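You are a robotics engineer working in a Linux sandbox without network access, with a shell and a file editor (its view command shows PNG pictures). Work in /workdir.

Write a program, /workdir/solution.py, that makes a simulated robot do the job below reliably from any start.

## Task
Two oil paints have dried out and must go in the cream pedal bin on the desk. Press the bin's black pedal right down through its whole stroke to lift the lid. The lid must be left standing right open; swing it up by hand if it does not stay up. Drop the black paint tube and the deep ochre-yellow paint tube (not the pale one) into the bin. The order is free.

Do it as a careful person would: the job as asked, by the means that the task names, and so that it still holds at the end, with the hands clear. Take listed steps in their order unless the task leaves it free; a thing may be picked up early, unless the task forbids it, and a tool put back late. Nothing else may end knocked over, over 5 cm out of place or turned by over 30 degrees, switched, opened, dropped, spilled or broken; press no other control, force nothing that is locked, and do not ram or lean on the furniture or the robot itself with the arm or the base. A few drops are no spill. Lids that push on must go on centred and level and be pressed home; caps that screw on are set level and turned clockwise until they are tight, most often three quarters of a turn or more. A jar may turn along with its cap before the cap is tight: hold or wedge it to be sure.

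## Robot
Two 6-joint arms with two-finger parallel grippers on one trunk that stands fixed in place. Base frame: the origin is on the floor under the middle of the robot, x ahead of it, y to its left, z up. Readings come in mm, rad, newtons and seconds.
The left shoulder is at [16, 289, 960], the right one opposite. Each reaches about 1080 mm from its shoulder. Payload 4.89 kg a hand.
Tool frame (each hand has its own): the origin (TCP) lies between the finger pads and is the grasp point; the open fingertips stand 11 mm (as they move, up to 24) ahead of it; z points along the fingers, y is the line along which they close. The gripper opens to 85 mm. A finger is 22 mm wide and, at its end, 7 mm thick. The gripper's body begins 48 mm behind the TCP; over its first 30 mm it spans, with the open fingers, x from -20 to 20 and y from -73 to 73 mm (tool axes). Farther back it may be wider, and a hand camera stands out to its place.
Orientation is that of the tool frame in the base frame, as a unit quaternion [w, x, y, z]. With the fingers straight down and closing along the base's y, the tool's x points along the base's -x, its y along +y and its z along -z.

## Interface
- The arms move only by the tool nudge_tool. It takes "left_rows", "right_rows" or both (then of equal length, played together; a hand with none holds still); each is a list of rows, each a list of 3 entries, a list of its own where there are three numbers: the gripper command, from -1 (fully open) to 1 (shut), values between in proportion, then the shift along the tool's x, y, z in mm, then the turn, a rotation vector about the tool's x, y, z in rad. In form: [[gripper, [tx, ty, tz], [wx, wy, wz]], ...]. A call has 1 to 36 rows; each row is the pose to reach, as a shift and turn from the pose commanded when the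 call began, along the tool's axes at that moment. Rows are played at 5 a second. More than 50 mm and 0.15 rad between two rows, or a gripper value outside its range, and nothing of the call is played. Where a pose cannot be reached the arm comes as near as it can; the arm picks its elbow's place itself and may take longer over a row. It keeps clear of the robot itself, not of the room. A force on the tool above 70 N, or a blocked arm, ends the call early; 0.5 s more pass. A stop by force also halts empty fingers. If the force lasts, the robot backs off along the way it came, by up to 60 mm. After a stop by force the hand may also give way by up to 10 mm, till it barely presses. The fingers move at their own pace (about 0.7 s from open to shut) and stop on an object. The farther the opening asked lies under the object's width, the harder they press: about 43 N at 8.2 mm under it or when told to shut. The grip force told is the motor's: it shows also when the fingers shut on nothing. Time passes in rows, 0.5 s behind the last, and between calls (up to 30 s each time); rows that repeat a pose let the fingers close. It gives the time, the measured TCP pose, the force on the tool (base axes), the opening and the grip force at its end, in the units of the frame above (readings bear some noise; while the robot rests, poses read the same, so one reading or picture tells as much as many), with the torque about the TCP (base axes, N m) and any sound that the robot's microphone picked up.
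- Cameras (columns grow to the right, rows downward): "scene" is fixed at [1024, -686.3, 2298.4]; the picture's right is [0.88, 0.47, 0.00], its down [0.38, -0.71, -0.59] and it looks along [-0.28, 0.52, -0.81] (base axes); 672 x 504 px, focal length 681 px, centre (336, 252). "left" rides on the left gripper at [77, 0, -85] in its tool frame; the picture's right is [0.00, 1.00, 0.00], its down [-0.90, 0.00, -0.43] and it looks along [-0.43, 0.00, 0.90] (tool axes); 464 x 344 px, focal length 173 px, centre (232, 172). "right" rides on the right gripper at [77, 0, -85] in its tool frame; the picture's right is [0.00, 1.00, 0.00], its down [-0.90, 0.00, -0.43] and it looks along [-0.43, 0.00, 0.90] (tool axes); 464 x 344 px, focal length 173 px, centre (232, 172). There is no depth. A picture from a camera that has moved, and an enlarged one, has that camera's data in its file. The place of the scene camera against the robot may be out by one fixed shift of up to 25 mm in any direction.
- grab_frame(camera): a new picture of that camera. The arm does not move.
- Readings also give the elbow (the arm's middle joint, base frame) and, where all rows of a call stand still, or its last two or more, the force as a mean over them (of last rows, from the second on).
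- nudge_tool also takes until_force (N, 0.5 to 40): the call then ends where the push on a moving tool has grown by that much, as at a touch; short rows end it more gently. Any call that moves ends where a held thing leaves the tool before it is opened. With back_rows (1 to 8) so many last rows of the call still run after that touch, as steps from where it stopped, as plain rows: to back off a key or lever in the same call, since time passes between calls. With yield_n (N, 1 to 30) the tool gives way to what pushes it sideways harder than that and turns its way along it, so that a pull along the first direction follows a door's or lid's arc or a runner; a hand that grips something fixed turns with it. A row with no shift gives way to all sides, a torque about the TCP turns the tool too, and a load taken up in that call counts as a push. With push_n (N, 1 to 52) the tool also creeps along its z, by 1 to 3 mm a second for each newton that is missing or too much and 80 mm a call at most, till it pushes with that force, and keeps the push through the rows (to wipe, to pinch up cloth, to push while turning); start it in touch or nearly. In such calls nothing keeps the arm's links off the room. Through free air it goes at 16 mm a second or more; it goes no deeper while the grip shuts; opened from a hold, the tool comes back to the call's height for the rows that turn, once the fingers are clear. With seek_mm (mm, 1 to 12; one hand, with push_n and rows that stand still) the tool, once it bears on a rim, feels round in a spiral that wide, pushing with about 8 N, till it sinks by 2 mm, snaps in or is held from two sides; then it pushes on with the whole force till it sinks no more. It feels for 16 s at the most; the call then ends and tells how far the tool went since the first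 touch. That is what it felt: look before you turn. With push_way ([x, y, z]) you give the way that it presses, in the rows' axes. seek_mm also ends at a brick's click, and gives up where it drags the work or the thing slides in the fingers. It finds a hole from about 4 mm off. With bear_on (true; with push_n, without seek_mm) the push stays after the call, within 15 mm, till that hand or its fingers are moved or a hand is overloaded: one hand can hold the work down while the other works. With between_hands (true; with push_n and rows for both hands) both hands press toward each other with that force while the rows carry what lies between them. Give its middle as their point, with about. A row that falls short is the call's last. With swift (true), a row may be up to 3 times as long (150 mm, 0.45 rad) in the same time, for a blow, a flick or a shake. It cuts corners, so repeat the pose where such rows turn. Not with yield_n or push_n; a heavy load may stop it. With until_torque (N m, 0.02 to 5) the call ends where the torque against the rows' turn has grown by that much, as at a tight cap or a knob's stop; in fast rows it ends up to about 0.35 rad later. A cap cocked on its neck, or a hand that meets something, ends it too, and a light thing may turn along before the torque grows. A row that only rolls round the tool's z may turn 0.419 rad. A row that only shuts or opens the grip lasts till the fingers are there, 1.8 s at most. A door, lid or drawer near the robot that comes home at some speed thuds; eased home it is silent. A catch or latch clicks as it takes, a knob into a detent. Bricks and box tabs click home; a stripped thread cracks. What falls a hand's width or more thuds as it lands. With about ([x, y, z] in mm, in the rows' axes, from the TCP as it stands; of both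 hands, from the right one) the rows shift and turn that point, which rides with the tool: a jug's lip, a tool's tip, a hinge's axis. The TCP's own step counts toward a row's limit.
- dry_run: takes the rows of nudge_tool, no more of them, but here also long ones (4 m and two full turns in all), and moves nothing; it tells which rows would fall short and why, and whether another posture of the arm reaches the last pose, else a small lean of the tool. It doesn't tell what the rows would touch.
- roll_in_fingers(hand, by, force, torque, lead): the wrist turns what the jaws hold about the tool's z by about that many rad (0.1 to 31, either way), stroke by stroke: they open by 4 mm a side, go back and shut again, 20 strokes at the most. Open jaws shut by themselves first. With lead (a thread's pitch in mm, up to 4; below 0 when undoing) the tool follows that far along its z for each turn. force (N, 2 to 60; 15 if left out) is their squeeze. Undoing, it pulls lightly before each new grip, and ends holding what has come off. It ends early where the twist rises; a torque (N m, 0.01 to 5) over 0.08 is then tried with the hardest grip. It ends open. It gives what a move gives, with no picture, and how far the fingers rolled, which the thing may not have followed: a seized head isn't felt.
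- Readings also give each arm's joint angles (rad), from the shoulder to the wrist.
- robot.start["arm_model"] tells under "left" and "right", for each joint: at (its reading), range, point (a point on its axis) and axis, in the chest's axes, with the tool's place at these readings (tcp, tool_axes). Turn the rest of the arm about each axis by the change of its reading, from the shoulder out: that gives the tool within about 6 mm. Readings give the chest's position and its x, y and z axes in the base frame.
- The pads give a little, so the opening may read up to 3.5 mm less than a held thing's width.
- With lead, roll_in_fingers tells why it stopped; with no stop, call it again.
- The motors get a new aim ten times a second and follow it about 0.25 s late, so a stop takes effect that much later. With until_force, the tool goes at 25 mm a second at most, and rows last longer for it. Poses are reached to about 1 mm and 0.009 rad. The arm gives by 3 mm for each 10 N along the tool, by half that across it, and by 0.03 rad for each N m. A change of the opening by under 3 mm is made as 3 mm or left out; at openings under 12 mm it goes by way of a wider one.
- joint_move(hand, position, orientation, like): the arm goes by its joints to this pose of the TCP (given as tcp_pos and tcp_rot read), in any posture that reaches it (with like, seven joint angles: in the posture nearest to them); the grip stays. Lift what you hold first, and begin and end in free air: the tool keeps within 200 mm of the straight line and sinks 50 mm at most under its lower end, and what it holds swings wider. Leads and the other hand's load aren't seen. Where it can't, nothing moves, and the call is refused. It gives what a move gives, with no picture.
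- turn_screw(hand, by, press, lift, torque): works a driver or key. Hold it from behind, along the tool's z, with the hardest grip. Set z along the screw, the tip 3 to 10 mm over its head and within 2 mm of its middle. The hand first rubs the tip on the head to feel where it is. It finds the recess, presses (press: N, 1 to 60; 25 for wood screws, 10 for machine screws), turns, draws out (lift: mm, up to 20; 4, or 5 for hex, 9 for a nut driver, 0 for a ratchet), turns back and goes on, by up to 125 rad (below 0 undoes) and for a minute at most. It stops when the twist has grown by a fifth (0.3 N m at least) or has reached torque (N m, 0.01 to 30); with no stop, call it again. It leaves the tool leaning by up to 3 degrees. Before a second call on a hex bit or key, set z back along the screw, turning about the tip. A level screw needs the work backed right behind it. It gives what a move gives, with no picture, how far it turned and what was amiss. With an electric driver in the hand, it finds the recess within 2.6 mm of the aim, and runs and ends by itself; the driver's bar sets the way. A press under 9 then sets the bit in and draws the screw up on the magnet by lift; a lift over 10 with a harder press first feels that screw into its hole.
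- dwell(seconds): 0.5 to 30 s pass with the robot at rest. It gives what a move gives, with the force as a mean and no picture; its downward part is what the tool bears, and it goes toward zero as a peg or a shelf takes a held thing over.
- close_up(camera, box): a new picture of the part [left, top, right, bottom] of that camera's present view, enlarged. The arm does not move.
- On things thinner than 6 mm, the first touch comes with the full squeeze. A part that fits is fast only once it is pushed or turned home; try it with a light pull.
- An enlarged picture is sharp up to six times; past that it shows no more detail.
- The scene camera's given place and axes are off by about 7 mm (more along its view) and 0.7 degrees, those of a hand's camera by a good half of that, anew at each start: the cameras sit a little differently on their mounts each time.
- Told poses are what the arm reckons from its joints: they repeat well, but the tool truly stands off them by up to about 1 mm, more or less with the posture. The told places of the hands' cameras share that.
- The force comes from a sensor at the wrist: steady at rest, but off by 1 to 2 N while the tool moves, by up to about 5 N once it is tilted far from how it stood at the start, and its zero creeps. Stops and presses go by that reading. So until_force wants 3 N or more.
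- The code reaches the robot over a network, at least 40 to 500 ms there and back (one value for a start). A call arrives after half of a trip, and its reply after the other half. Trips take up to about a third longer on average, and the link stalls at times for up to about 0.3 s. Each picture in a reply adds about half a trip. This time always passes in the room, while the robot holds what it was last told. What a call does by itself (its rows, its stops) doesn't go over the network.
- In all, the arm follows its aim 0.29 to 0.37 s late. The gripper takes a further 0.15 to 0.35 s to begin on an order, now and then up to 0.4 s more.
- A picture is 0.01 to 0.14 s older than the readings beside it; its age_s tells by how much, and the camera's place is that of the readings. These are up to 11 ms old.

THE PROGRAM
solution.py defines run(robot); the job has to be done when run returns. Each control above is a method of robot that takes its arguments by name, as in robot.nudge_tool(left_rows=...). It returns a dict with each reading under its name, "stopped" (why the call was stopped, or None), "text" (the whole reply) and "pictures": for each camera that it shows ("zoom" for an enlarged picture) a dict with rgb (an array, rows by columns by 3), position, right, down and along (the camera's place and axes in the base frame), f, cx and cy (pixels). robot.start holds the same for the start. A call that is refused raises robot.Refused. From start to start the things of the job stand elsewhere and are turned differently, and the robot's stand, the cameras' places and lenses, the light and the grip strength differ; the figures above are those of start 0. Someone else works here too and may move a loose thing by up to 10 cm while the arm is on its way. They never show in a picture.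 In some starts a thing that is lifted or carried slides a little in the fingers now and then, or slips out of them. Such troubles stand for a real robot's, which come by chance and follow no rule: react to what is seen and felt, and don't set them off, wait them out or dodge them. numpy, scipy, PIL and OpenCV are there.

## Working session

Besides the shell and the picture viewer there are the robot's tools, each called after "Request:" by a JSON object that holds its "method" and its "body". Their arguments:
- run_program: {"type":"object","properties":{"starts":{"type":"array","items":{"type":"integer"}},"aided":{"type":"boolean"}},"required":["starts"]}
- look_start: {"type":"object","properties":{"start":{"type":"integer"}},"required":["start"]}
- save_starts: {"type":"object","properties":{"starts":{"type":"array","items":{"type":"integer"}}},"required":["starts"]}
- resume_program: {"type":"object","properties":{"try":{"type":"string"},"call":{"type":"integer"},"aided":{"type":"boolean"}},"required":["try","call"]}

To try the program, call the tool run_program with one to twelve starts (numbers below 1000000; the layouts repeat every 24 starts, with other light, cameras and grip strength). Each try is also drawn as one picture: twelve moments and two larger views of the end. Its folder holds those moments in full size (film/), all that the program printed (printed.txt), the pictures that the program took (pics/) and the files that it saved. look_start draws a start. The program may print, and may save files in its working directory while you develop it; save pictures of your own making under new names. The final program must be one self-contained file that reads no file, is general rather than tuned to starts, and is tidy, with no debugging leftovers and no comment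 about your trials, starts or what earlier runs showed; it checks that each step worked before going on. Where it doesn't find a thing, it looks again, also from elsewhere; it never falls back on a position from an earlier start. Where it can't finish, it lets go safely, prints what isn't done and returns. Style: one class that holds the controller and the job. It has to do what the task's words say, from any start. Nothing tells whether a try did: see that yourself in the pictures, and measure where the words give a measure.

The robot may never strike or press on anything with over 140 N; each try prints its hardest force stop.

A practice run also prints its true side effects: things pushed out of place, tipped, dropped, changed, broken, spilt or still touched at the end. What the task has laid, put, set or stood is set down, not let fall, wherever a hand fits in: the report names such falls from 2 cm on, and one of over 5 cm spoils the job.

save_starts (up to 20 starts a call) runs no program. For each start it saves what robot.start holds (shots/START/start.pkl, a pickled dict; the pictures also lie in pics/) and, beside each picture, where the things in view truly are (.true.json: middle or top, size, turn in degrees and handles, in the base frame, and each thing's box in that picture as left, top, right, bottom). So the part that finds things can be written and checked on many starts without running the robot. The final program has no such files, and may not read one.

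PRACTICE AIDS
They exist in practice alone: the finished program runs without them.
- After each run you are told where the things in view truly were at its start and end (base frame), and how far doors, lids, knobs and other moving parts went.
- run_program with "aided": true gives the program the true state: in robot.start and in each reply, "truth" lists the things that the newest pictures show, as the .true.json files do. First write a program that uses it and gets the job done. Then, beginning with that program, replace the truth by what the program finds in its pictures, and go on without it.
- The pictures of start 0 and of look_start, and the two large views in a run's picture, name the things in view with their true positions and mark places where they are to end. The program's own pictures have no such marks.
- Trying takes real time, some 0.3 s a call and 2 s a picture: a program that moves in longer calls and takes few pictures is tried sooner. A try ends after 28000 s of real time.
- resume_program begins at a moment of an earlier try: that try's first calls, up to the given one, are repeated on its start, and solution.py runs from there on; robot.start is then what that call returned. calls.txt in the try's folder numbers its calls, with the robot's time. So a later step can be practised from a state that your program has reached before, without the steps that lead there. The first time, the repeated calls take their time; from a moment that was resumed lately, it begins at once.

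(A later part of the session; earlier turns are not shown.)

View /workdir/dev/vzoom.png

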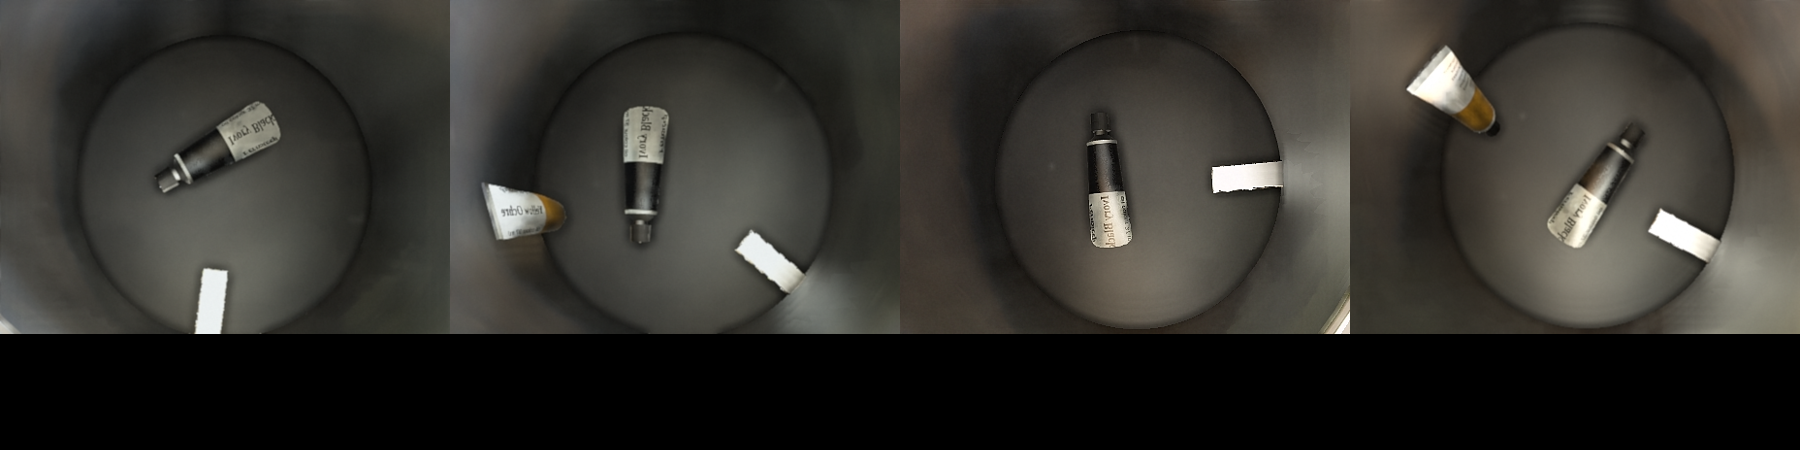

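View /workdir/runs/020_start1015/film.png

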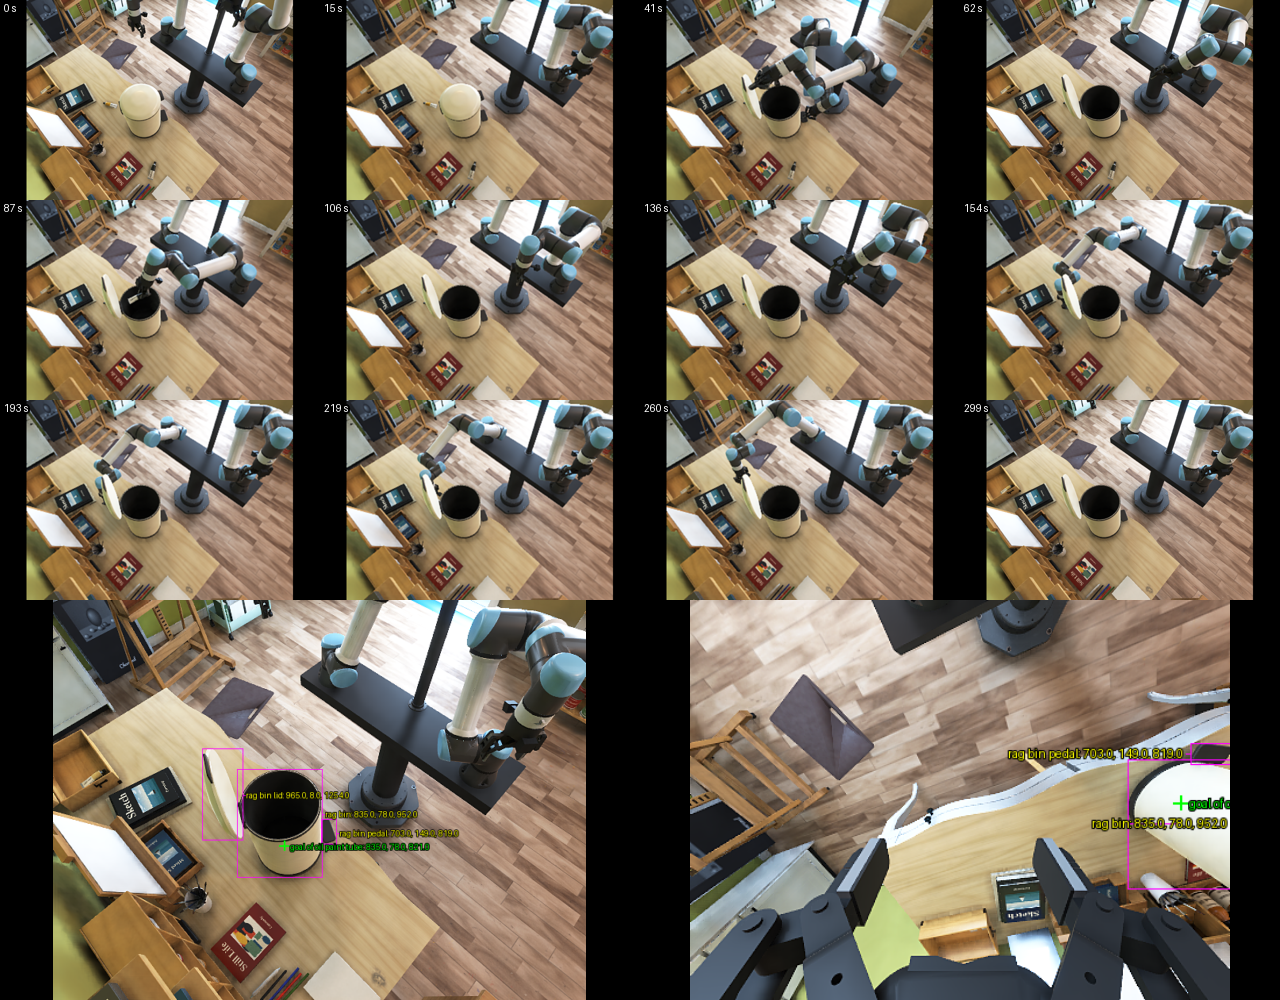

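View /workdir/runs/020_start1017/film.png

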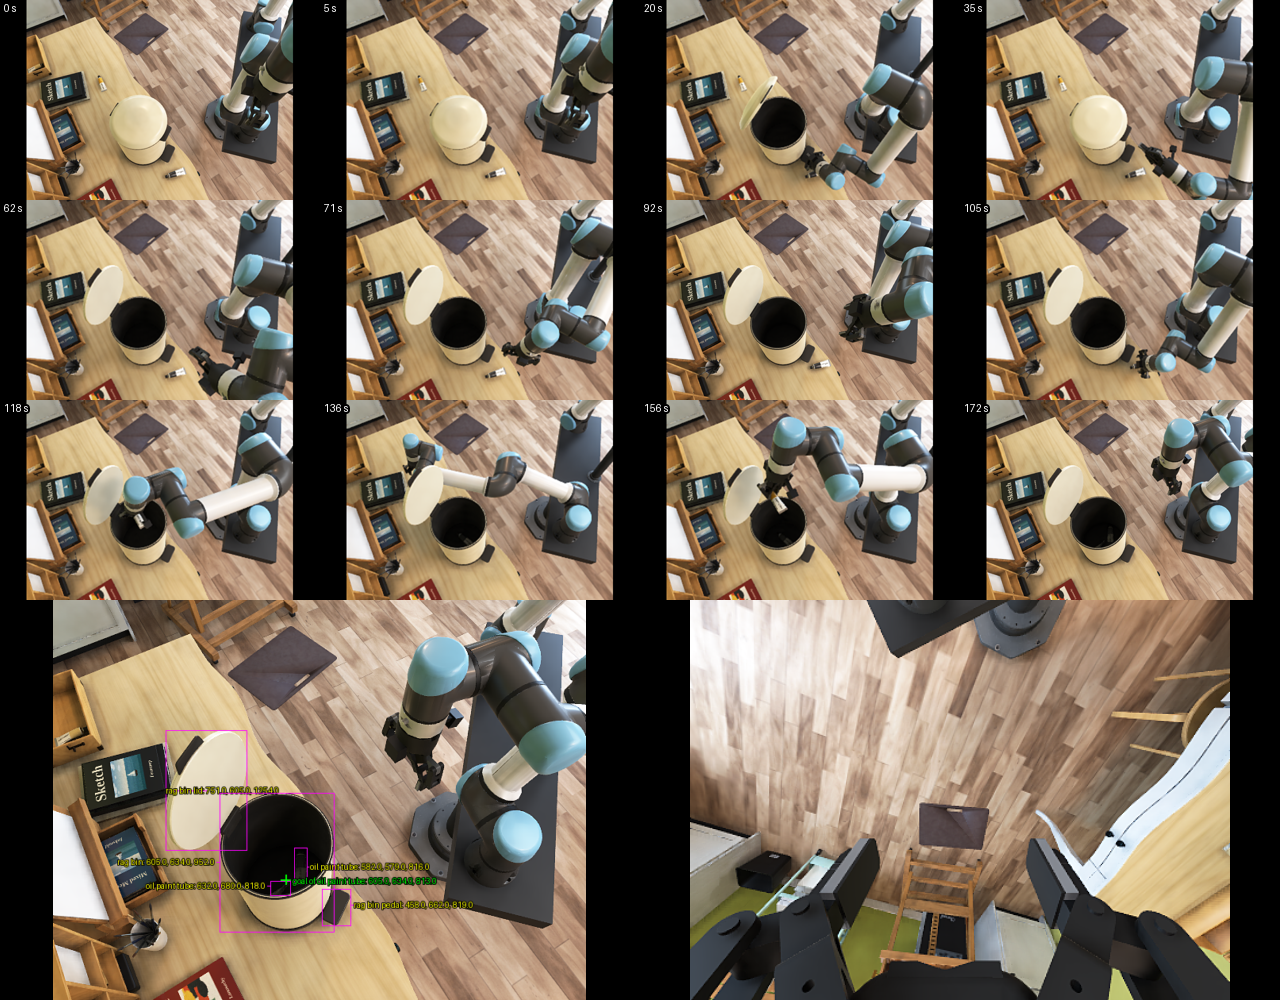

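```bash
cd /workdir && python - <<'E'
from PIL import Image
d='runs/020_start1015/pics/'
fs=['060_right.png','078_right.png','080_right.png','096_right.png','099_right.png','115_right.png','117_right.png','141_right.png','150_right.png']
W,H=464,344
im=Image.new('RGB',(W*3,H*3))
for i,f in enumerate(fs):
    im.paste(Image.open(d+f).resize((W,H)),((i%3)*W,(i//3)*H))
im.save('dev/v1015.png')
E
cat dev/grips.py; cat dev/dbg.py; cat dev/build.sh; grep -n "TUBE_" dev/p1_geometry.py; python dev/grips.py 'runs/01[56]_*' | head -80
```

```text
import re,glob,sys
for d in sorted(sum([glob.glob('/workdir/runs/'+g) for g in sys.argv[1:]],[]),key=lambda d:(d.split('_')[0],int(d.split('start')[1]))):
    L=open(d+'/log.txt').read().splitlines();out=[];cur=None
    for l in L:
        if l.startswith('pick_up'):cur=[l.split()[1][0]];out.append(cur);state=0
        m=re.search(r'rows(\d+) p\[.*?, .*?, (.*?)\] F.* o([\d.]+)/([\d.]+)(.*)',l)
        if m and cur is not None:
            o,f=float(m[3]),float(m[4])
            if o<40 and m[1]=='2' and float(m[2])<830:
                if f>.9 or 'left the' in m[5]:cur.append(f"{o:.0f}/{f:.0f}"+('x' if 'left the' in m[5] else ''))
            elif o<40 and 'left the' in m[5]:cur.append(f"SLIP@{float(m[2]):.0f}");cur=None
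            elif o<40:cur.append(f"^{f:.0f}")
        if l.startswith(('lies_in','free_hands','recover')):cur=None
    print(d[14:],' | '.join(' '.join(c) for c in out))


# ======== development logging ========
import pickle, time, traceback
_LOG = open("log.txt", "w")
def _log(*a):
    print(*a, file=_LOG, flush=True)
def _r(v, n=0):
    return np.round(np.asarray(v, float), n).tolist()
class _Spy:
    def __init__(s, robot):
        s.r = robot; s.start = robot.start; s.Refused = robot.Refused; s.truth = robot.start.get("truth"); s.n = 0
    def __getattr__(s, name):
        def call(**kw):
            s.n += 1
            out = getattr(s.r, name)(**kw)
            if out.get("truth"): s.truth = out["truth"]
            if name == "nudge_tool":
                h = "left" if "left_rows" in kw else "right"
                snd = [l for l in out["text"].splitlines() if "sound" in l.lower() or "heard" in l.lower()]
                _log(f"  #{s.n} t{out['time_s']} {h[0]} rows{len(kw[h+'_rows'])} p{_r(out[h+'_tcp_pos'],1)} F{out[h+'_wrist_force']} o{out[h+'_opening']}/{out[h+'_finger_force']}", out["stopped"] or "", *snd)
            return out
        return call
    def things(s):
        t = s.truth or []
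        return t.get("things", t) if isinstance(t, dict) else t
def _wrap(name, show):
    f = globals()[name]
    def g(*a, **k):
        t = time.process_time(); out = f(*a, **k)
        _log(f"    {name} {show(out, *a)} cpu{time.process_time()-t:.1f}")
        return out
    globals()[name] = g
_wrap("locate_bin", lambda o, *a: f"{_r(o[0])} fit {o[1]:.2f}")
_wrap("locate_pedal", lambda o, *a: f"{_r(o[0].place)} {np.degrees(o[0].turn):.1f} fit {o[1]:.2f}")
_wrap("area_in_bin", lambda o, *a: f"{a[2]} {o}")
_wrap("mouth_share", lambda o, *a: f"{o:.2f}")
_wrap("locate_tubes", lambda o, *a: a[1] + " " + " ".join(f"{_r(t.place[:2])} {np.degrees(wrap(t.turn)):.0f} {t.score:.2f};" for t in o[:2]))
def _method(name):
    f = getattr(PaintDisposal, name)
    def g(self, *a, **k):
        _log(name, *[x for x in a if isinstance(x, str)], *[x.hand for x in a if isinstance(x, Stroke)])
        try: return f(self, *a, **k)
        except RuntimeError as e:
            _log("!!", name, e); raise
    setattr(PaintDisposal, name, g)
for _n in ("survey_bin", "press_pedal", "push_lid", "release_pedal", "find_tube", "pick_up", "drop_in", "free_hands", "lies_in_bin"):
    _method(_n)
_look = PaintDisposal.look
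def _spy_look(self, camera, *a, **k):
    p = _look(self, camera, *a, **k); th = self.robot.things()
    _log(f"  #{self.robot.n} look {camera} |", *[f"{t['name'][-4:]}{_r(t['centre'])}{t.get('yaw','')} {t.get('now','')}" for t in th if 'bin' in t['name'] or 'tube' in t['name']])
    pickle.dump(dict(p, rgb=cv2.imencode(".png", p["rgb"])[1], hidden=np.packbits(p["hidden"]), camera=camera, truth=th, lid=self.lid,
                     bin=self.bin and tuple(self.bin), readings={k: v for k, v in self.readings.items() if k.startswith(("left_", "right_"))}),
                open(f"look{self.robot.n:03d}.pkl", "wb"))
    return p
PaintDisposal.look = _spy_look
def run(robot):
    try:
        PaintDisposal(_Spy(robot)).run()
    except Exception:
        _log(traceback.format_exc()); raise
#!/bin/bash
cd /workdir/dev
cat p1_geometry.py p2_vision.py p3_plan.py p4_move.py p5_job.py > sol.py
if [ "$1" = debug ]; then cat sol.py dbg.py > ../solution.py; elif [ "$1" = final ]; then cp sol.py ../solution.py; fi
python3 -m pyflakes sol.py 2>/dev/null || python3 -m py_compile sol.py
55:TUBE_Z, TUBE_WIDTH, TUBE_OPENING, TUBE_SQUEEZE = 789.0, 28.0, 66.0, 8.0
59:TUBE_HINTED, TUBE_SEEN, TUBE_SURE = 0.22, 0.35, {"black": 0.5, "ochre": 0.4}
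243:    tips = [leading_tip(axes, -UP, opening)[..., 2] for opening in (TUBE_WIDTH, TUBE_OPENING)]
```

View /workdir/dev/v1015.png

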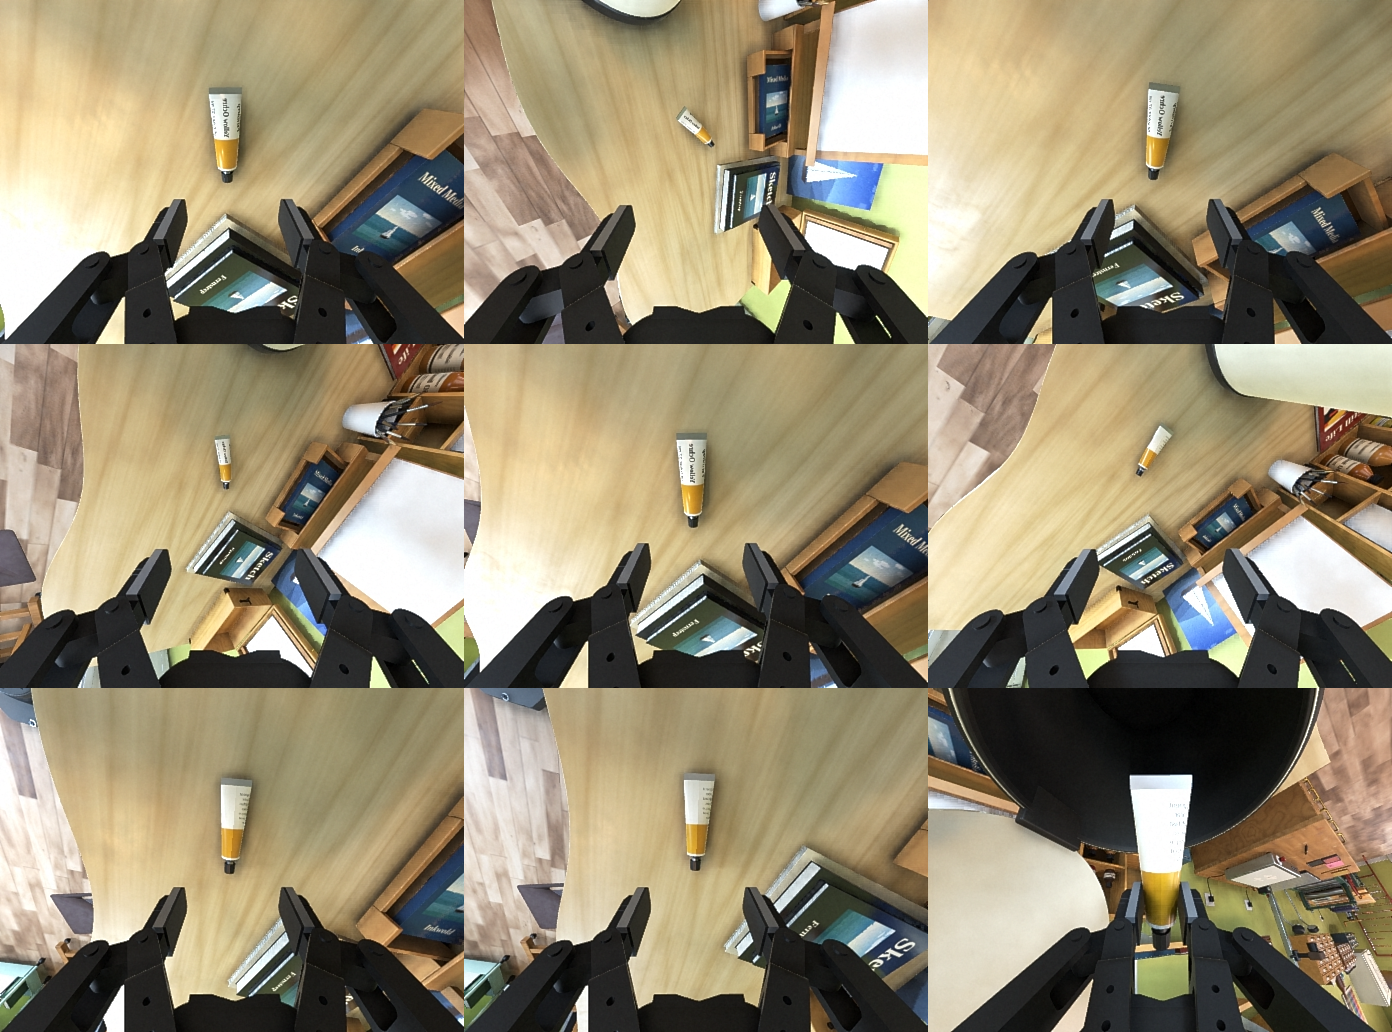

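```bash
cd /workdir && cp solution.py dev/final_v1.py && python dev/grips.py '01[2-8]_*' | head -80; dev/build.sh debug; diff <(head -1073 solution.py) dev/final_v1.py && echo same
```

```text
012_start0 b 30/1 29/11 ^11 ^8 | o 28/5 26/13 SLIP@877 | o 27/2 26/13 ^12 ^13
012_start1 b 26/0x 22/11 SLIP@885 | b | b 22/13 ^12 ^13 | o 30/2 26/0x 23/17 ^16 ^16
012_start2 b 29/10 ^10 ^9 | o 28/9 SLIP@914 | o 28/4 26/11 ^11 ^10
012_start3 b 28/8 ^9 ^9 | o 28/10 ^10 ^9
012_start4 b 28/6 28/11 ^11 ^11 ^10 | o 28/6 28/10 ^10 ^10
012_start5 b 30/1 27/5 25/14 ^14 ^14 | o 27/4 25/13 ^13 ^13
012_start6 b 29/1 29/9 ^9 ^9 ^8 | o 30/1 29/10 ^11 ^10 ^10
012_start7 b 30/2 29/10 ^10 ^10 | o 28/5 26/10 ^10 ^10
013_start1 
sameTraceback (most recent call last):
  File "/workdir/dev/grips.py", line 3, in <module>
    L=open(d+'/log.txt').read().splitlines();out=[];cur=None
      ~~~~^^^^^^^^^^^^^^
FileNotFoundError: [Errno 2] No such file or directory: '/workdir/runs/014_start6/log.txt'
```

Request:
{"method": "run_program", "body": {"starts": [1015,1014,1023], "aided": true}}

```text
start 1015: the program ran to its end; ended at 185 s after 77 calls; force stops 0; side effects: none; picture: runs/021_start1015/film.png
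truly, at the start (base frame, mm): rag bin pedal middle [703.0, 149.0, 819.0], turned to -0.0 degrees (shut 0.0, open 6.0); rag bin lid middle [834.0, 78.0, 1143.0], turned to -0.0 degrees (shut 0.0, open 94.0); oil paint tube middle [1036.0, 368.0, 792.0], turned 27.0 degrees; rag bin middle [835.0, 78.0, 952.0], turned -118.0 degrees; oil paint tube middle [925.0, -239.0, 792.0], turned 120.0 degrees
truly, at the end (base frame, mm): rag bin pedal middle [703.0, 149.0, 819.0], turned to -0.0 degrees (shut 0.0, open 6.0); rag bin lid middle [965.0, 8.0, 1254.0], turned to 94.0 degrees (shut 0.0, open 94.0); oil paint tube middle [831.0, 53.0, 816.0], turned -7.0 degrees; rag bin middle [835.0, 78.0, 952.0], turned -118.0 degrees; oil paint tube middle [895.0, 143.0, 855.0], turned -135.0 degrees
truly, parts that move: rag bin pedal turns from 0 (shut) to 6 (open) degrees: -0 at the start, -0 to 6.5 on the way, -0 at the end; rag bin lid turns from 0 (shut) to 94 (open) degrees: -0 at the start, -0 to 94 on the way, 94 at the end; desk first upper drawer slides from 0 (shut) to 336 (open) mm: 0 at the start, 0 to 0 on the way, 0 at the end; desk first lower drawer slides from 0 (shut) to 336 (open) mm: 0 at the start, 0 to 0 on the way, 0 at the end; table easel drawer slides from 0 (shut) to 120 (open) mm: 110 at the start, 110 to 110 on the way, 110 at the end; desk second upper drawer slides from 0 (shut) to 336 (open) mm: 0 at the start, 0 to 0 on the way, 0 at the end; desk second lower drawer slides from 0 (shut) to 336 (open) mm: 0 at the start, 0 to 0 on the way, 0 at the end
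Trouble: the right arm was stopped (stopped in row 7 (right hand): the held thing left the tool; the commanded pose is now the measured one).
The job is done.

start 1014: the program ran to its end; ended at 193 s after 82 calls; force stops 0; side effects: none; picture: runs/021_start1014/film.png
truly, at the start (base frame, mm): rag bin pedal middle [780.0, 15.0, 819.0], turned to -0.0 degrees (shut 0.0, open 6.0); rag bin lid middle [828.0, -126.0, 1143.0], turned to -0.0 degrees (shut 0.0, open 94.0); oil paint tube middle [668.0, 169.0, 792.0], turned 21.0 degrees; rag bin middle [828.0, -127.0, 952.0], turned -161.0 degrees; oil paint tube middle [953.0, -437.0, 792.0], turned -2.0 degrees
truly, at the end (base frame, mm): rag bin pedal middle [780.0, 14.0, 819.0], turned to -0.0 degrees (shut 0.0, open 6.0); rag bin lid middle [876.0, -268.0, 1254.0], turned to 94.0 degrees (shut 0.0, open 94.0); oil paint tube middle [885.0, -122.0, 810.0], turned -41.0 degrees; rag bin middle [828.0, -128.0, 952.0], turned -161.0 degrees; oil paint tube middle [840.0, -186.0, 816.0], turned -26.0 degrees
truly, parts that move: rag bin pedal turns from 0 (shut) to 6 (open) degrees: -0 at the start, -0 to 6.5 on the way, -0 at the end; rag bin lid turns from 0 (shut) to 94 (open) degrees: -0 at the start, -0 to 94 on the way, 94 at the end; desk first upper drawer slides from 0 (shut) to 336 (open) mm: 0 at the start, 0 to 0 on the way, 0 at the end; desk first lower drawer slides from 0 (shut) to 336 (open) mm: 0 at the start, 0 to 0 on the way, 0 at the end; table easel drawer slides from 0 (shut) to 120 (open) mm: 110 at the start, 110 to 110 on the way, 110 at the end
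Trouble: the fingers missed the black tube.
The job is done.

start 1023: the program ran to its end; ended at 157 s after 62 calls; force stops 0; side effects: none; picture: runs/021_start1023/film.png
truly, at the start (base frame, mm): rag bin pedal middle [697.0, -92.0, 819.0], turned to -0.0 degrees (shut 0.0, open 6.0); rag bin lid middle [808.0, 7.0, 1143.0], turned to -0.0 degrees (shut 0.0, open 94.0); oil paint tube middle [837.0, 398.0, 792.0], turned -33.0 degrees; rag bin middle [809.0, 8.0, 952.0], turned -48.0 degrees; oil paint tube middle [782.0, -214.0, 792.0], turned 14.0 degrees
truly, at the end (base frame, mm): rag bin pedal middle [697.0, -92.0, 819.0], turned to -0.0 degrees (shut 0.0, open 6.0); rag bin lid middle [920.0, 106.0, 1254.0], turned to 94.0 degrees (shut 0.0, open 94.0); oil paint tube middle [756.0, -46.0, 816.0], turned -32.0 degrees; rag bin middle [809.0, 8.0, 952.0], turned -48.0 degrees; oil paint tube middle [825.0, 30.0, 816.0], turned 29.0 degrees
truly, parts that move: rag bin pedal turns from 0 (shut) to 6 (open) degrees: -0 at the start, -0 to 6.5 on the way, -0 at the end; rag bin lid turns from 0 (shut) to 94 (open) degrees: -0 at the start, -0 to 94 on the way, 94 at the end; desk first upper drawer slides from 0 (shut) to 336 (open) mm: 0 at the start, 0 to 0 on the way, 0 at the end; desk first lower drawer slides from 0 (shut) to 336 (open) mm: 0 at the start, 0 to 0 on the way, 0 at the end; desk second upper drawer slides from 0 (shut) to 336 (open) mm: 0 at the start, 0 to 0 on the way, 0 at the end; desk second lower drawer slides from 0 (shut) to 336 (open) mm: 0 at the start, 0 to 0 on the way, 0 at the end; table easel drawer slides from 0 (shut) to 120 (open) mm: 110 at the start, 110 to 110 on the way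, 110 at the end
The job is done.
```

```bash
cd /workdir && dev/build.sh final && cmp solution.py dev/final_v1.py && echo "clean build restored" && python dev/grips.py '021_*'; grep -n "SLIP\|left the\|!!" runs/021_start1015/log.txt runs/021_start1014/log.txt | cut -c1-260
```

```text
clean build restored
021_start1014 b | b 30/2 30/9 ^8 ^8 | o 30/1 29/9 ^9 ^8 ^9
021_start1015 b 30/2 29/11 ^10 ^9 | o 28/6 26/10 SLIP@919 | o 26/10 ^10 ^8
021_start1023 b 29/7 28/11 ^11 ^11 | o 29/7 28/12 ^12 ^12
runs/021_start1015/log.txt:87:  #51 t128.3 r rows7 p[932.8, -252.2, 918.6] F[0.3, -0.5, 0.2] o22.3/0.0 stopped in row 7 (right hand): the held thing left the tool; the commanded pose is now the measured one
runs/021_start1015/log.txt:88:!! pick_up the right arm was stopped (stopped in row 7 (right hand): the held thing left the tool; the commanded pose is now the measured one)
runs/021_start1014/log.txt:62:!! pick_up the fingers missed the black tube
```

```bash
cd /workdir && sed -n 1,470p solution.py
```

```text
"""Open the pedal bin on the desk and drop the black and the ochre paint tube into it.

Lengths are in mm and angles in rad. Places are in the base frame, unless they are said to be in
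the tool's frame or in the bin's (x towards the pedal, origin on the floor under its middle).
"""
from collections import namedtuple

import cv2
import numpy as np
from scipy.ndimage import binary_closing, binary_opening
from scipy.spatial.transform import Rotation, Slerp

X, Y, UP = np.eye(3)
HANDS = ("left", "right")
COLOURS = ("black", "ochre")
OTHER = {"left": "right", "right": "left"}
ATTEMPTS = 9
MIRROR = {"left": np.array([1, 1, 1]), "right": np.array([1, -1, 1])}

# The left arm; the right one is its mirror image.
SHOULDER = np.array([60.0, 420.0, 960.0])
UPPER_ARM, FOREARM, WRIST_SIDE, WRIST_AHEAD, HAND_LENGTH = 425.0, 392.0, 134.0, 100.0, 242.0
JOINT_LOW = np.array([-2.8, -1.5, 0.14, -1.0, 0.3, -3.0])
JOINT_HIGH = np.array([2.8, 1.85, 2.75, 4.6, 2.8, 3.0])
JOINT_WEIGHT = np.array([1.0, 1.0, 0.7, 0.5, 0.5, 0.3])
FULL_OPENING = 85.0
HAND_CAMERA = np.array([77.0, 0.0, -85.0])
ROW_SHIFT, ROW_TURN, CALL_ROWS, CALL_TURN = 45.0, 0.115, 36, 2.1

# Balls that cover the arm: offset to the side, way along upper arm, forearm and wrist; radius.
ARM_BALLS = np.array(
    [[0, 0, 0, 0, 68], [-70, 0, 0, 0, 62], [-148, 0, 0, 0, 68]]
    + [[-138, s, 0, 0, 54] for s in (85, 170, 255, 340)]
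    + [[-148, 425, 0, 0, 68], [-75, 425, 0, 0, 62], [-15, 425, 10, 0, 62]]
    + [[-7, 425, s, 0, 47] for s in (85, 145, 205, 265, 325)]
    + [[3, 425, 392, 0, 52], [-65, 425, 392, 0, 44], [-134, 425, 392, -10, 52],
       [-134, 425, 392, 50, 44]], float)
INNER_BALLS = 16
# Balls that cover wrist, gripper body, camera and the box opposite to it, in the tool's frame.
BODY_BALLS = np.array(
    [[0, 0, -252, 52], [0, 0, -200, 45], [0, 0, -160, 44], [0, 0, -120, 43], [0, 0, -82, 42],
     [82, 0, -92, 23], [55, 0, -105, 16], [-47, 0, -87, 29]], float)
PALM_BALLS = np.array([[0, y, -62, 26] for y in (-25, 0, 25)], float)
NO_BALLS = np.zeros((0, 4))
ALL_TURNS = np.radians(np.arange(-180, 180, 0.5))
MAST_X, MAST_RADIUS = -80.0, 90.0

DESK_Z = 780.0
BIN_RADIUS, FLOOR_Z, RIM_Z = 126.0, 815.0, 1125.0
WALL_RADIUS, WALL_FOOT, WALL_TOP = 124.0, 804.0, 1115.0
HINGE = np.array([-125.0, 0.0, 1129.0])
LID_RADIUS, LID_DOME, TAB_REACH, TAB_STEP = 125.0, 34.0, 273.0, 3.0
LID_BY_PEDAL, LID_OPEN, LID_OVERRUN = np.radians(68), np.radians(94), 7.0
PEDAL_TOP, PEDAL_STROKE = np.array([151.0, 0.0, 824.0]), 30.0
TUBE_Z, TUBE_WIDTH, TUBE_OPENING, TUBE_SQUEEZE = 789.0, 28.0, 66.0, 8.0

# The least scores at which things count as seen.
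BIN_SEEN, PEDAL_SEEN, PEDAL_NEAR = 0.25, 0.2, 0.3
TUBE_HINTED, TUBE_SEEN, TUBE_SURE = 0.22, 0.35, {"black": 0.5, "ochre": 0.4}
AREA_IN_BIN = {"black": 700, "ochre": 120}

Bin = namedtuple("Bin", "place turn")
Tube = namedtuple("Tube", "place turn score")
Stroke = namedtuple("Stroke", "cost hand joints")


# -------------------------------------------------------------------- small helpers

def unit(v):
    return v / np.linalg.norm(v, axis=-1, keepdims=True)


def dot(a, b):
    return (a * b).sum(-1, keepdims=True)


def heading(turn, rise=0.0):
    """Unit vectors, turned about the vertical from x and raised above the level."""
    turn, rise = np.broadcast_arrays(turn, rise)
    return np.stack([np.cos(turn) * np.cos(rise), np.sin(turn) * np.cos(rise), np.sin(rise)], -1)


def bearing(v):
    return np.arctan2(v[1], v[0])


def wrap(angle):
    return (angle + np.pi) % (2 * np.pi) - np.pi


def level_distance(a, b):
    return np.linalg.norm((a - b)[..., :2], axis=-1)


def cheapest(strokes):
    return min(filter(None, strokes), key=lambda stroke: stroke.cost, default=None)


def likeliest(tubes):
    return max(tubes, key=lambda tube: tube.score, default=None)


def require(outcome, trouble):
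    """Hands on an outcome, or breaks off the present step if there is none."""
    if outcome is None or (np.isscalar(outcome) and not outcome):
        raise RuntimeError(trouble)
    return outcome


def rotation(vector):
    vector = np.asarray(vector, float)
    return Rotation.from_rotvec(vector.reshape(-1, 3)).as_matrix().reshape(vector.shape + (3,))


def apply(axes, v):
    return (axes * np.asarray(v)[..., None, :]).sum(-1)


def tool_axes(z, roll):
    """Axes of a tool that points along z; with no roll its x points as low as it can."""
    x = unit(z * z[..., 2:] - UP)
    return np.stack([x, np.cross(z, x), z], -1) @ rotation(np.asarray(roll)[..., None] * UP)


def from_bin(pose, points):
    return pose.place + np.asarray(points, float) @ rotation(pose.turn * UP).T


def into_bin(pose, points):
    return (points - pose.place) @ rotation(pose.turn * UP)


def on_lid(angle, out, across=0.0, above=0.0):
    """A point of the lid in the bin's frame: out from the hinge, across, above its underside."""
    angle, out, across, above = np.broadcast_arrays(angle, out, across, above)
    c, s = np.cos(angle), np.sin(angle)
    return HINGE + np.stack([out * c - above * s, across, out * s + above * c], -1)


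# -------------------------------------------------------------------- the robot and the room

def tip_reach(opening):
    """How far the fingertips stand ahead of the TCP."""
    return np.sqrt(57.15 ** 2 - (opening / 2 - 5.5) ** 2) - 32.9


def leading_tip(axes, way, opening=0.0):
    """The corner of the fingertips that is foremost along way, from the TCP, in base axes."""
    lean = np.clip(8 * apply(np.swapaxes(axes, -1, -2), way), -1, 1)
    return apply(axes, lean * [11, opening / 2 + 7, 0] + tip_reach(opening) * UP)


def finger_balls(opening):
    """Balls that cover the linkages (first four) and the fingers, in the tool's frame."""
    half, tip = opening / 2, tip_reach(opening)
    balls = [[0, 40 + half / 4, -58, 25], [0, half + 18, tip - 52, 21],
             [0, half + 4, tip - 28, 13], [0, half + 3, tip - 10, 12]]
    return np.array([[x, s * y, z, r] for x, y, z, r in balls for s in (1, -1)], float)


def forward(hand, joints):
    """TCP, tool axes and the centres of ARM_BALLS at these joint angles."""
    pan, lift, elbow, pitch, swivel, roll = np.moveaxis(np.asarray(joints), -1, 0)[..., None]
    ahead, side = np.cos(pan) * X - np.sin(pan) * Y, np.sin(pan) * X + np.cos(pan) * Y
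    upper, fore, wrist = (np.sin(a) * ahead + np.cos(a) * UP
                          for a in (lift, lift + elbow, lift + elbow - pitch + np.pi / 2))
    z = -np.cos(swivel) * side - np.sin(swivel) * np.cross(wrist, side)
    x = np.sin(roll) * np.cross(z, wrist) - np.cos(roll) * wrist
    links = np.stack([side, upper, fore, wrist], -2)
    tcp = SHOULDER + [-WRIST_SIDE, UPPER_ARM, FOREARM, WRIST_AHEAD] @ links + HAND_LENGTH * z
    balls = SHOULDER + ARM_BALLS[:, :4] @ links
    tcp, x, z, balls = (v * MIRROR[hand] for v in (tcp, x, z, balls))
    return tcp, np.stack([x, np.cross(z, x), z], -1), balls


def inverse(hand, tcp, axes):
    """Joint angles for these poses, with the elbow up; NaN where they are out of reach."""
    tcp, x, z = np.broadcast_arrays(*(v * MIRROR[hand] for v in (tcp, axes[..., 0], axes[..., 2])))
    centre = tcp - HAND_LENGTH * z - SHOULDER
    cx, cy = centre[..., :1], centre[..., 1:2]
    with np.errstate(invalid="ignore", divide="ignore"):
        pan = -np.arctan2(cy, cx) - np.arcsin(WRIST_SIDE / np.hypot(cx, cy))
        ahead, side = np.cos(pan) * X - np.sin(pan) * Y, np.sin(pan) * X + np.cos(pan) * Y
        swivel = np.arccos(-dot(z, side))
        wrist = unit(np.cross(z, side))
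        out, high = (dot(centre - WRIST_AHEAD * wrist, v) for v in (ahead, UP))
        elbow = np.arccos((out ** 2 + high ** 2 - UPPER_ARM ** 2 - FOREARM ** 2)
                          / (2 * UPPER_ARM * FOREARM))
        lift = np.arctan2(out, high) - np.arctan2(FOREARM * np.sin(elbow),
                                                  UPPER_ARM + FOREARM * np.cos(elbow))
        pitch = lift + elbow + np.arctan2(wrist[..., 2:], dot(wrist, ahead))
        pitch = (pitch + 1.35) % (2 * np.pi) - 1.35
        roll = np.arctan2(dot(x, np.cross(z, wrist)), -dot(x, wrist))
    joints = np.concatenate([pan, lift, elbow, pitch, swivel, roll], -1)
    return np.where(within_limits(joints)[..., None], joints, np.nan)


def within_limits(joints):
    return ((joints >= JOINT_LOW) & (joints <= JOINT_HIGH)).all(-1)


def cover(hand, joints, hand_balls):
    """Centres and radii of the balls that cover an arm with its hand."""
    tcp, axes, arm = forward(hand, joints)
    centres = tcp[..., None, :] + hand_balls[:, :3] @ np.swapaxes(axes, -1, -2)
    return np.concatenate([arm, centres], -2), np.concatenate([ARM_BALLS[:, 4], hand_balls[:, 3]])


def ball_distance(points, centres, radii):
    """Distance of points from the nearest of some balls."""
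    squares = (dot(points, points) - 2 * points @ np.swapaxes(centres, -1, -2)
               + (centres ** 2).sum(-1)[..., None, :])
    return (np.sqrt(abs(squares)) - radii).min(-1)


def beyond(*excess):
    """Signed distance from a convex solid, given how far each of its bounds is exceeded."""
    outside = np.sqrt(sum(np.maximum(e, 0) ** 2 for e in excess))
    return outside + np.minimum(np.maximum.reduce(excess), 0)


def bin_distance(pose, lid, points):
    """Distances of points from the bin's body, its lid and its pedal."""
    x, y, z = np.moveaxis(into_bin(pose, points), -1, 0)
    body = beyond(np.hypot(x, y) - BIN_RADIUS, z - RIM_Z)
    pedal = beyond(abs(x - PEDAL_TOP[0]) - 24, abs(y) - 48, z - PEDAL_TOP[2])
    x, z = x - HINGE[0], z - HINGE[2]
    out, above = x * np.cos(lid) + z * np.sin(lid), z * np.cos(lid) - x * np.sin(lid)
    radial = np.hypot(out - LID_RADIUS, y)
    dome = LID_DOME - 20 * np.minimum(radial / LID_RADIUS, 1) ** 4
    disc = beyond(radial - LID_RADIUS, -above, above - dome)
    tab = beyond(abs(out - TAB_REACH + 15) - 15, abs(y) - 38, abs(above - TAB_STEP - 3) - 3)
    return body, np.minimum(disc, tab), pedal


def bare_hand(opening):
    """Balls that cover a hand, without the fingers that are meant to touch something."""
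    return np.vstack([BODY_BALLS, finger_balls(opening)[:4]])


def grasp_height(axes):
    """The TCP's height over the desk at which fingers that shut on a tube just clear the desk."""
    tips = [leading_tip(axes, -UP, opening)[..., 2] for opening in (TUBE_WIDTH, TUBE_OPENING)]
    return 0.7 - np.minimum(*tips)


def tube_balls(tube, tcp, axes):
    """Balls that cover a tube once it is gripped at this pose, in the tool's frame."""
    middle = (tube.place - tcp) @ axes * [1, 0, 1]
    axis = unit(heading(tube.turn) @ axes * [1, 0, 1])
    return np.array([[*(middle + s * axis), 24] for s in (-44, 0, 44)])


# -------------------------------------------------------------------- pictures

def project(picture, points):
    """Pixel columns and rows of points; far outside the picture for those behind the camera."""
    axes = np.column_stack([picture["right"], picture["down"], picture["along"]])
    local = (points - picture["position"]) @ axes
    pixels = picture["f"] * local[..., :2] / np.maximum(local[..., 2:], 1)
    return np.where(local[..., 2:] > 1, pixels + [picture["cx"] - 0.5, picture["cy"] - 0.5], -1e4)


def read(picture, image, points):
    """The values of image at the pixels of points; NaN outside it."""
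    pixels = project(picture, points).reshape(-1, 2).astype(np.float32)
    sheet = np.resize(pixels, (len(pixels) // 1024 + 1, 1024, 2))
    values = cv2.remap(image, sheet, None, cv2.INTER_LINEAR, borderValue=(np.nan,) * 4)
    channels = image.shape[2:]
    return values.reshape((-1,) + channels)[:len(pixels)].reshape(points.shape[:-1] + channels)


def log_colours(picture):
    """The logarithms of a picture's colours, with NaN where the robot hides the view."""
    colours = np.log(picture["rgb"].astype(np.float32) + 10)
    colours[picture["hidden"]] = np.nan
    return colours


def ball_mask(picture, centres, radii):
    """The pixels that these balls cover."""
    mask = np.zeros(picture["rgb"].shape[:2], np.uint8)
    around = np.linspace(0, 2 * np.pi, 20, endpoint=False)[:, None]
    for centre, radius in zip(centres, radii):
        sight = centre - picture["position"]
        if sight @ picture["along"] > 1.2 * radius:
            first = unit(np.cross(sight, picture["down"]))
            second = np.cross(unit(sight), first)
            rim = centre + radius * (np.cos(around) * first + np.sin(around) * second)
            cv2.fillConvexPoly(mask, project(picture, rim).astype(np.int32), 1)
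    return mask > 0


def hull_mask(picture, points):
    """The pixels that the convex hull of these points covers."""
    mask = np.zeros(picture["rgb"].shape[:2], np.uint8)
    pixels = project(picture, points)
    pixels = pixels[(pixels != -1e4).all(-1)]
    if len(pixels) > 2:
        cv2.fillConvexPoly(mask, cv2.convexHull(pixels.astype(np.int32)), 1)
    return mask > 0


def ramp(value, low, high):
    return np.clip((value - low) / (high - low), 0, 1)


def grid(*axes):
    return np.stack(np.meshgrid(*axes, indexing="ij"), -1).reshape(-1, len(axes))


def span(reach, step):
    return np.arange(-round(reach / step), round(reach / step) + 1) * float(step)


def mean_seen(values, least):
    """The mean of the values that are not NaN, made up with zeros to a share of least."""
    return np.nansum(values, -1) / np.maximum(np.isfinite(values).sum(-1), least * values.shape[-1])


# -------------------------------------------------------------------- finding the bin

def ring_score(picture, light, dark, places, margin):
    """How well bins at these places fit the black rim and foot that border the cream wall."""
    sight = picture["position"] - places
    facing = np.arccos(np.minimum(BIN_RADIUS / np.hypot(sight[:, :1], sight[:, 1:2]), 1))
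    turns = np.arctan2(sight[:, 1:2], sight[:, :1]) + facing * np.linspace(-0.9, 0.9, 21)
    wall = places[:, None] + WALL_RADIUS * heading(turns)
    scores = []
    for edge, way in ((WALL_TOP, 1), (WALL_FOOT, -1)):
        black = read(picture, dark, wall + (edge + way * min(margin, 5)) * UP)
        cream = read(picture, light, wall + (edge - way * margin) * UP)
        scores.append(mean_seen(np.tanh(np.maximum(cream - black, 0) / 0.7), 0.6))
    return np.sqrt(scores[0] * scores[1])


def locate_bin(picture, near=None, reach=130, free_height=False):
    """The place of the bin and a score up to 1; it is sought all over, unless near is given."""
    grey = log_colours(picture)[..., 1].copy()
    if near is None:
        places = grid(np.arange(250, 1200, 9.0), np.arange(-950, 950, 9.0), [0.0])
    else:
        places = near + grid(span(reach, 7), span(reach, 7), [0.0])
    distance = np.linalg.norm(places.mean(0) + RIM_Z * UP - picture["position"])
    size = 2 * max(1, round(6 * picture["f"] / distance)) + 1
    darkest = cv2.erode(grey, np.ones((size, size), np.uint8))
    rough = ring_score(picture, grey, darkest, places, 24)
    smooth = cv2.GaussianBlur(grey, (0, 0), max(0.5, 1.2 * picture["f"] / distance))
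    found = []
    for _ in range(4):
        place = places[rough.argmax()]
        rough[np.linalg.norm(places - place, axis=1) < 40] = 0
        sight = unit(picture["position"] - place - (DESK_Z + RIM_Z) / 2 * UP)
        for reach, step, margin in ((21, 3, 6), (4, 1, 3.5)):
            depths = span(3 * reach, 4 * step) if free_height else [0.0]
            trials = place + grid(span(reach, step), span(reach, step), depths) @ [X, Y, sight]
            scores = ring_score(picture, smooth, smooth, trials, margin)
            place = trials[scores.argmax()]
        found.append((place, scores.max()))
    return max(found, key=lambda item: item[1])


def plate_outline(near, far, half_width, levels, margin):
    """Points along the three free sides of a plate, margin beyond them, at two levels."""
    along, across = np.linspace(near, far - 8, 4), np.linspace(-0.75, 0.75, 7) * half_width
    outline = ([(a, side * (half_width + margin)) for a in along for side in (1, -1)]
               + [(far + margin, a) for a in across])
    return np.array([[(*point, z) for point in outline] for z in levels])


def behind_bin(picture, places, points):
    """Whether the body of a bin at these places hides these points from the camera."""
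    way = unit(picture["position"] - points)
    probes = (points - places)[..., None, :] + way[..., None, :] * np.arange(10, 420, 15.0)[:, None]
    x, y, z = np.moveaxis(probes, -1, 0)
    return ((np.hypot(x, y) < WALL_RADIUS) & (z < RIM_Z + 20)).any(-1)


def locate_pedal(picture, places, turns, with_tab=False):
    """Of bins at these places and turns, the one whose black pedal (and tab) fit best; a score."""
    grey = cv2.GaussianBlur(log_colours(picture)[..., 1], (0, 0), 0.7)
    places, turns = np.broadcast_arrays(places, np.reshape(turns, (-1, 1)))
    plates = [(140, 174, 47, (814, 824)), (131, 148, 37, (1132, 1138))][:1 + with_tab]
    axes = rotation(turns * UP)[:, None, None]
    outlines = (np.hstack([plate_outline(*p, margin) for p in plates]) for margin in (-5, 6))
    inside, outside = (places[:, None, None] + apply(axes, outline) for outline in outlines)
    black, ground = (read(picture, grey, points).max(1) for points in (inside, outside))
    contrast = np.tanh((ground - black) / 0.6)
    contrast[behind_bin(picture, places[:, None], inside[:, 1])] = np.nan
    scores = mean_seen(contrast - 0.2, 0.7)
    best = scores.argmax()
    return Bin(places[best], turns[best, 0]), scores[best]


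def mouth_share(picture, place):
    """How much of the mouth of a bin at this place is dark inside; NaN if it is hidden."""
    offsets = grid(span(90, 10), span(90, 10), [0.0])
    disc = place + RIM_Z * UP + offsets[np.linalg.norm(offsets, axis=1) <= 90]
    values = read(picture, log_colours(picture)[..., 1].copy(), disc)
    values = values[np.isfinite(values)]
    return np.mean(values < np.log(75)) if len(values) > 25 else np.nan


def bin_mask(picture, pose, lid):
    """The pixels that the bin, its lid and its pedal cover."""
    ring = heading(np.linspace(0, 2 * np.pi, 24))
    body = np.vstack([134 * ring + z * UP for z in (DESK_Z, RIM_Z + 10)])
    disc = np.vstack([on_lid(lid, LID_RADIUS + r * ring[:, 0], r * ring[:, 1], above)
                      for r, above in ((132, -4), (110, LID_DOME))])
    tab = on_lid(lid, *grid([240, TAB_REACH + 8], [-45, 45], [-3, 14]).T)
    pedal = grid([120, 182], [-55, 55], [805, 828])
    masks = [hull_mask(picture, from_bin(pose, part)) for part in (body, disc, tab, pedal)]
    return np.any(masks, 0)


# -------------------------------------------------------------------- finding the tubes

def tube_templates(turn, cell):
    """Weights of a tube's colour band, label, cap and surroundings, seen from above."""
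    x, y = np.meshgrid(span(78, cell), span(78, cell), indexing="ij")
    along, across = x * np.cos(turn) + y * np.sin(turn), y * np.cos(turn) - x * np.sin(turn)
    side = abs(across) - np.interp(along, [-46, -40, 57], [7, 12.5, 18.5])
    parts = (beyond(side, abs(along + 21.5) - 18), beyond(side, abs(along - 25) - 27),
             beyond(side + 1, abs(along + 52) - 5), abs(beyond(side, abs(along) - 58) - 10) - 7)
    weights = [ramp(part, cell / 2, -cell / 2).astype(np.float32) for part in parts]
    return [w / w.sum() for w in weights]


def weigh(image, weights):
    return cv2.filter2D(image.astype(np.float32), -1, weights)


def locate_tubes(picture, colour, middle, reach, cell, turns):
    """Tubes of this colour within reach (x, y) of middle, the likeliest first, scored up to 1."""
    xs, ys = (m + span(r + 80, cell) for m, r in zip(middle, reach))
    places = grid(xs, ys, [TUBE_Z]).reshape(len(xs), len(ys), 3)
    cell_pixels = cell * picture["f"] / np.linalg.norm(places.mean((0, 1)) - picture["position"])
    smooth = cv2.GaussianBlur(log_colours(picture), (0, 0), max(0.3, 0.4 * cell_pixels))
    top = read(picture, smooth, places)
    seen = np.isfinite(top).all(-1)
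    if seen.mean() < 0.02:
        return []
    top[~seen] = np.median(top[seen], axis=0)
    ground = cv2.medianBlur((top * 45).astype(np.uint8), 2 * round(62 / cell) + 1) / np.float32(45)
    level = ground[..., 1]
    wood = ramp(ground @ [1, 0, -1], 0.08, 0.2) * ramp(ground @ [-0.5, 1, -0.5], -0.05, 0.01)
    red, green, blue = np.moveaxis(top - ground, -1, 0)
    white = ramp(blue - red, 0.05, 0.25) * ramp(green, -0.9, -0.45)
    ochre = ramp(red - blue, 0.3, 0.7) * ramp(red, -0.7, -0.4) * ramp(red - green, 0.6, 0.4)
    black = ramp(green, -0.3, -0.85) * ramp(red - blue, 0.5, 0.2)
    dark = ramp(green, -0.2, -0.8)
    bare = np.where(seen, ramp(abs(red - blue), 0.35, 0.15) * ramp(abs(green), 0.7, 0.35), 0.8)
    best, best_turn = np.zeros(seen.shape), np.zeros(seen.shape)
    for turn in turns:
        band, label, cap, around = tube_templates(turn, cell)
        marks = weigh(ochre if colour == "ochre" else black, band) * weigh(white, label)
        unevenness = np.sqrt(abs(weigh(level ** 2, around) - weigh(level, around) ** 2))
        score = (wood * np.sqrt(abs(marks)) * weigh(bare, around) ** 2
                 * (0.6 + 0.4 * weigh(dark, cap)) * ramp(unevenness, 0.6, 0.15))
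        best_turn[score > best] = turn
        best = np.maximum(best, score)
    best[(abs(places[..., :2] - middle[:2]) > reach).any(-1)] = 0
    tubes = []
    for _ in range(3):
        peak = np.unravel_index(best.argmax(), best.shape)
        tubes.append(Tube(places[peak], best_turn[peak], best[peak]))
        best[np.linalg.norm(places - places[peak], axis=-1) < 80] = 0
    return tubes
```

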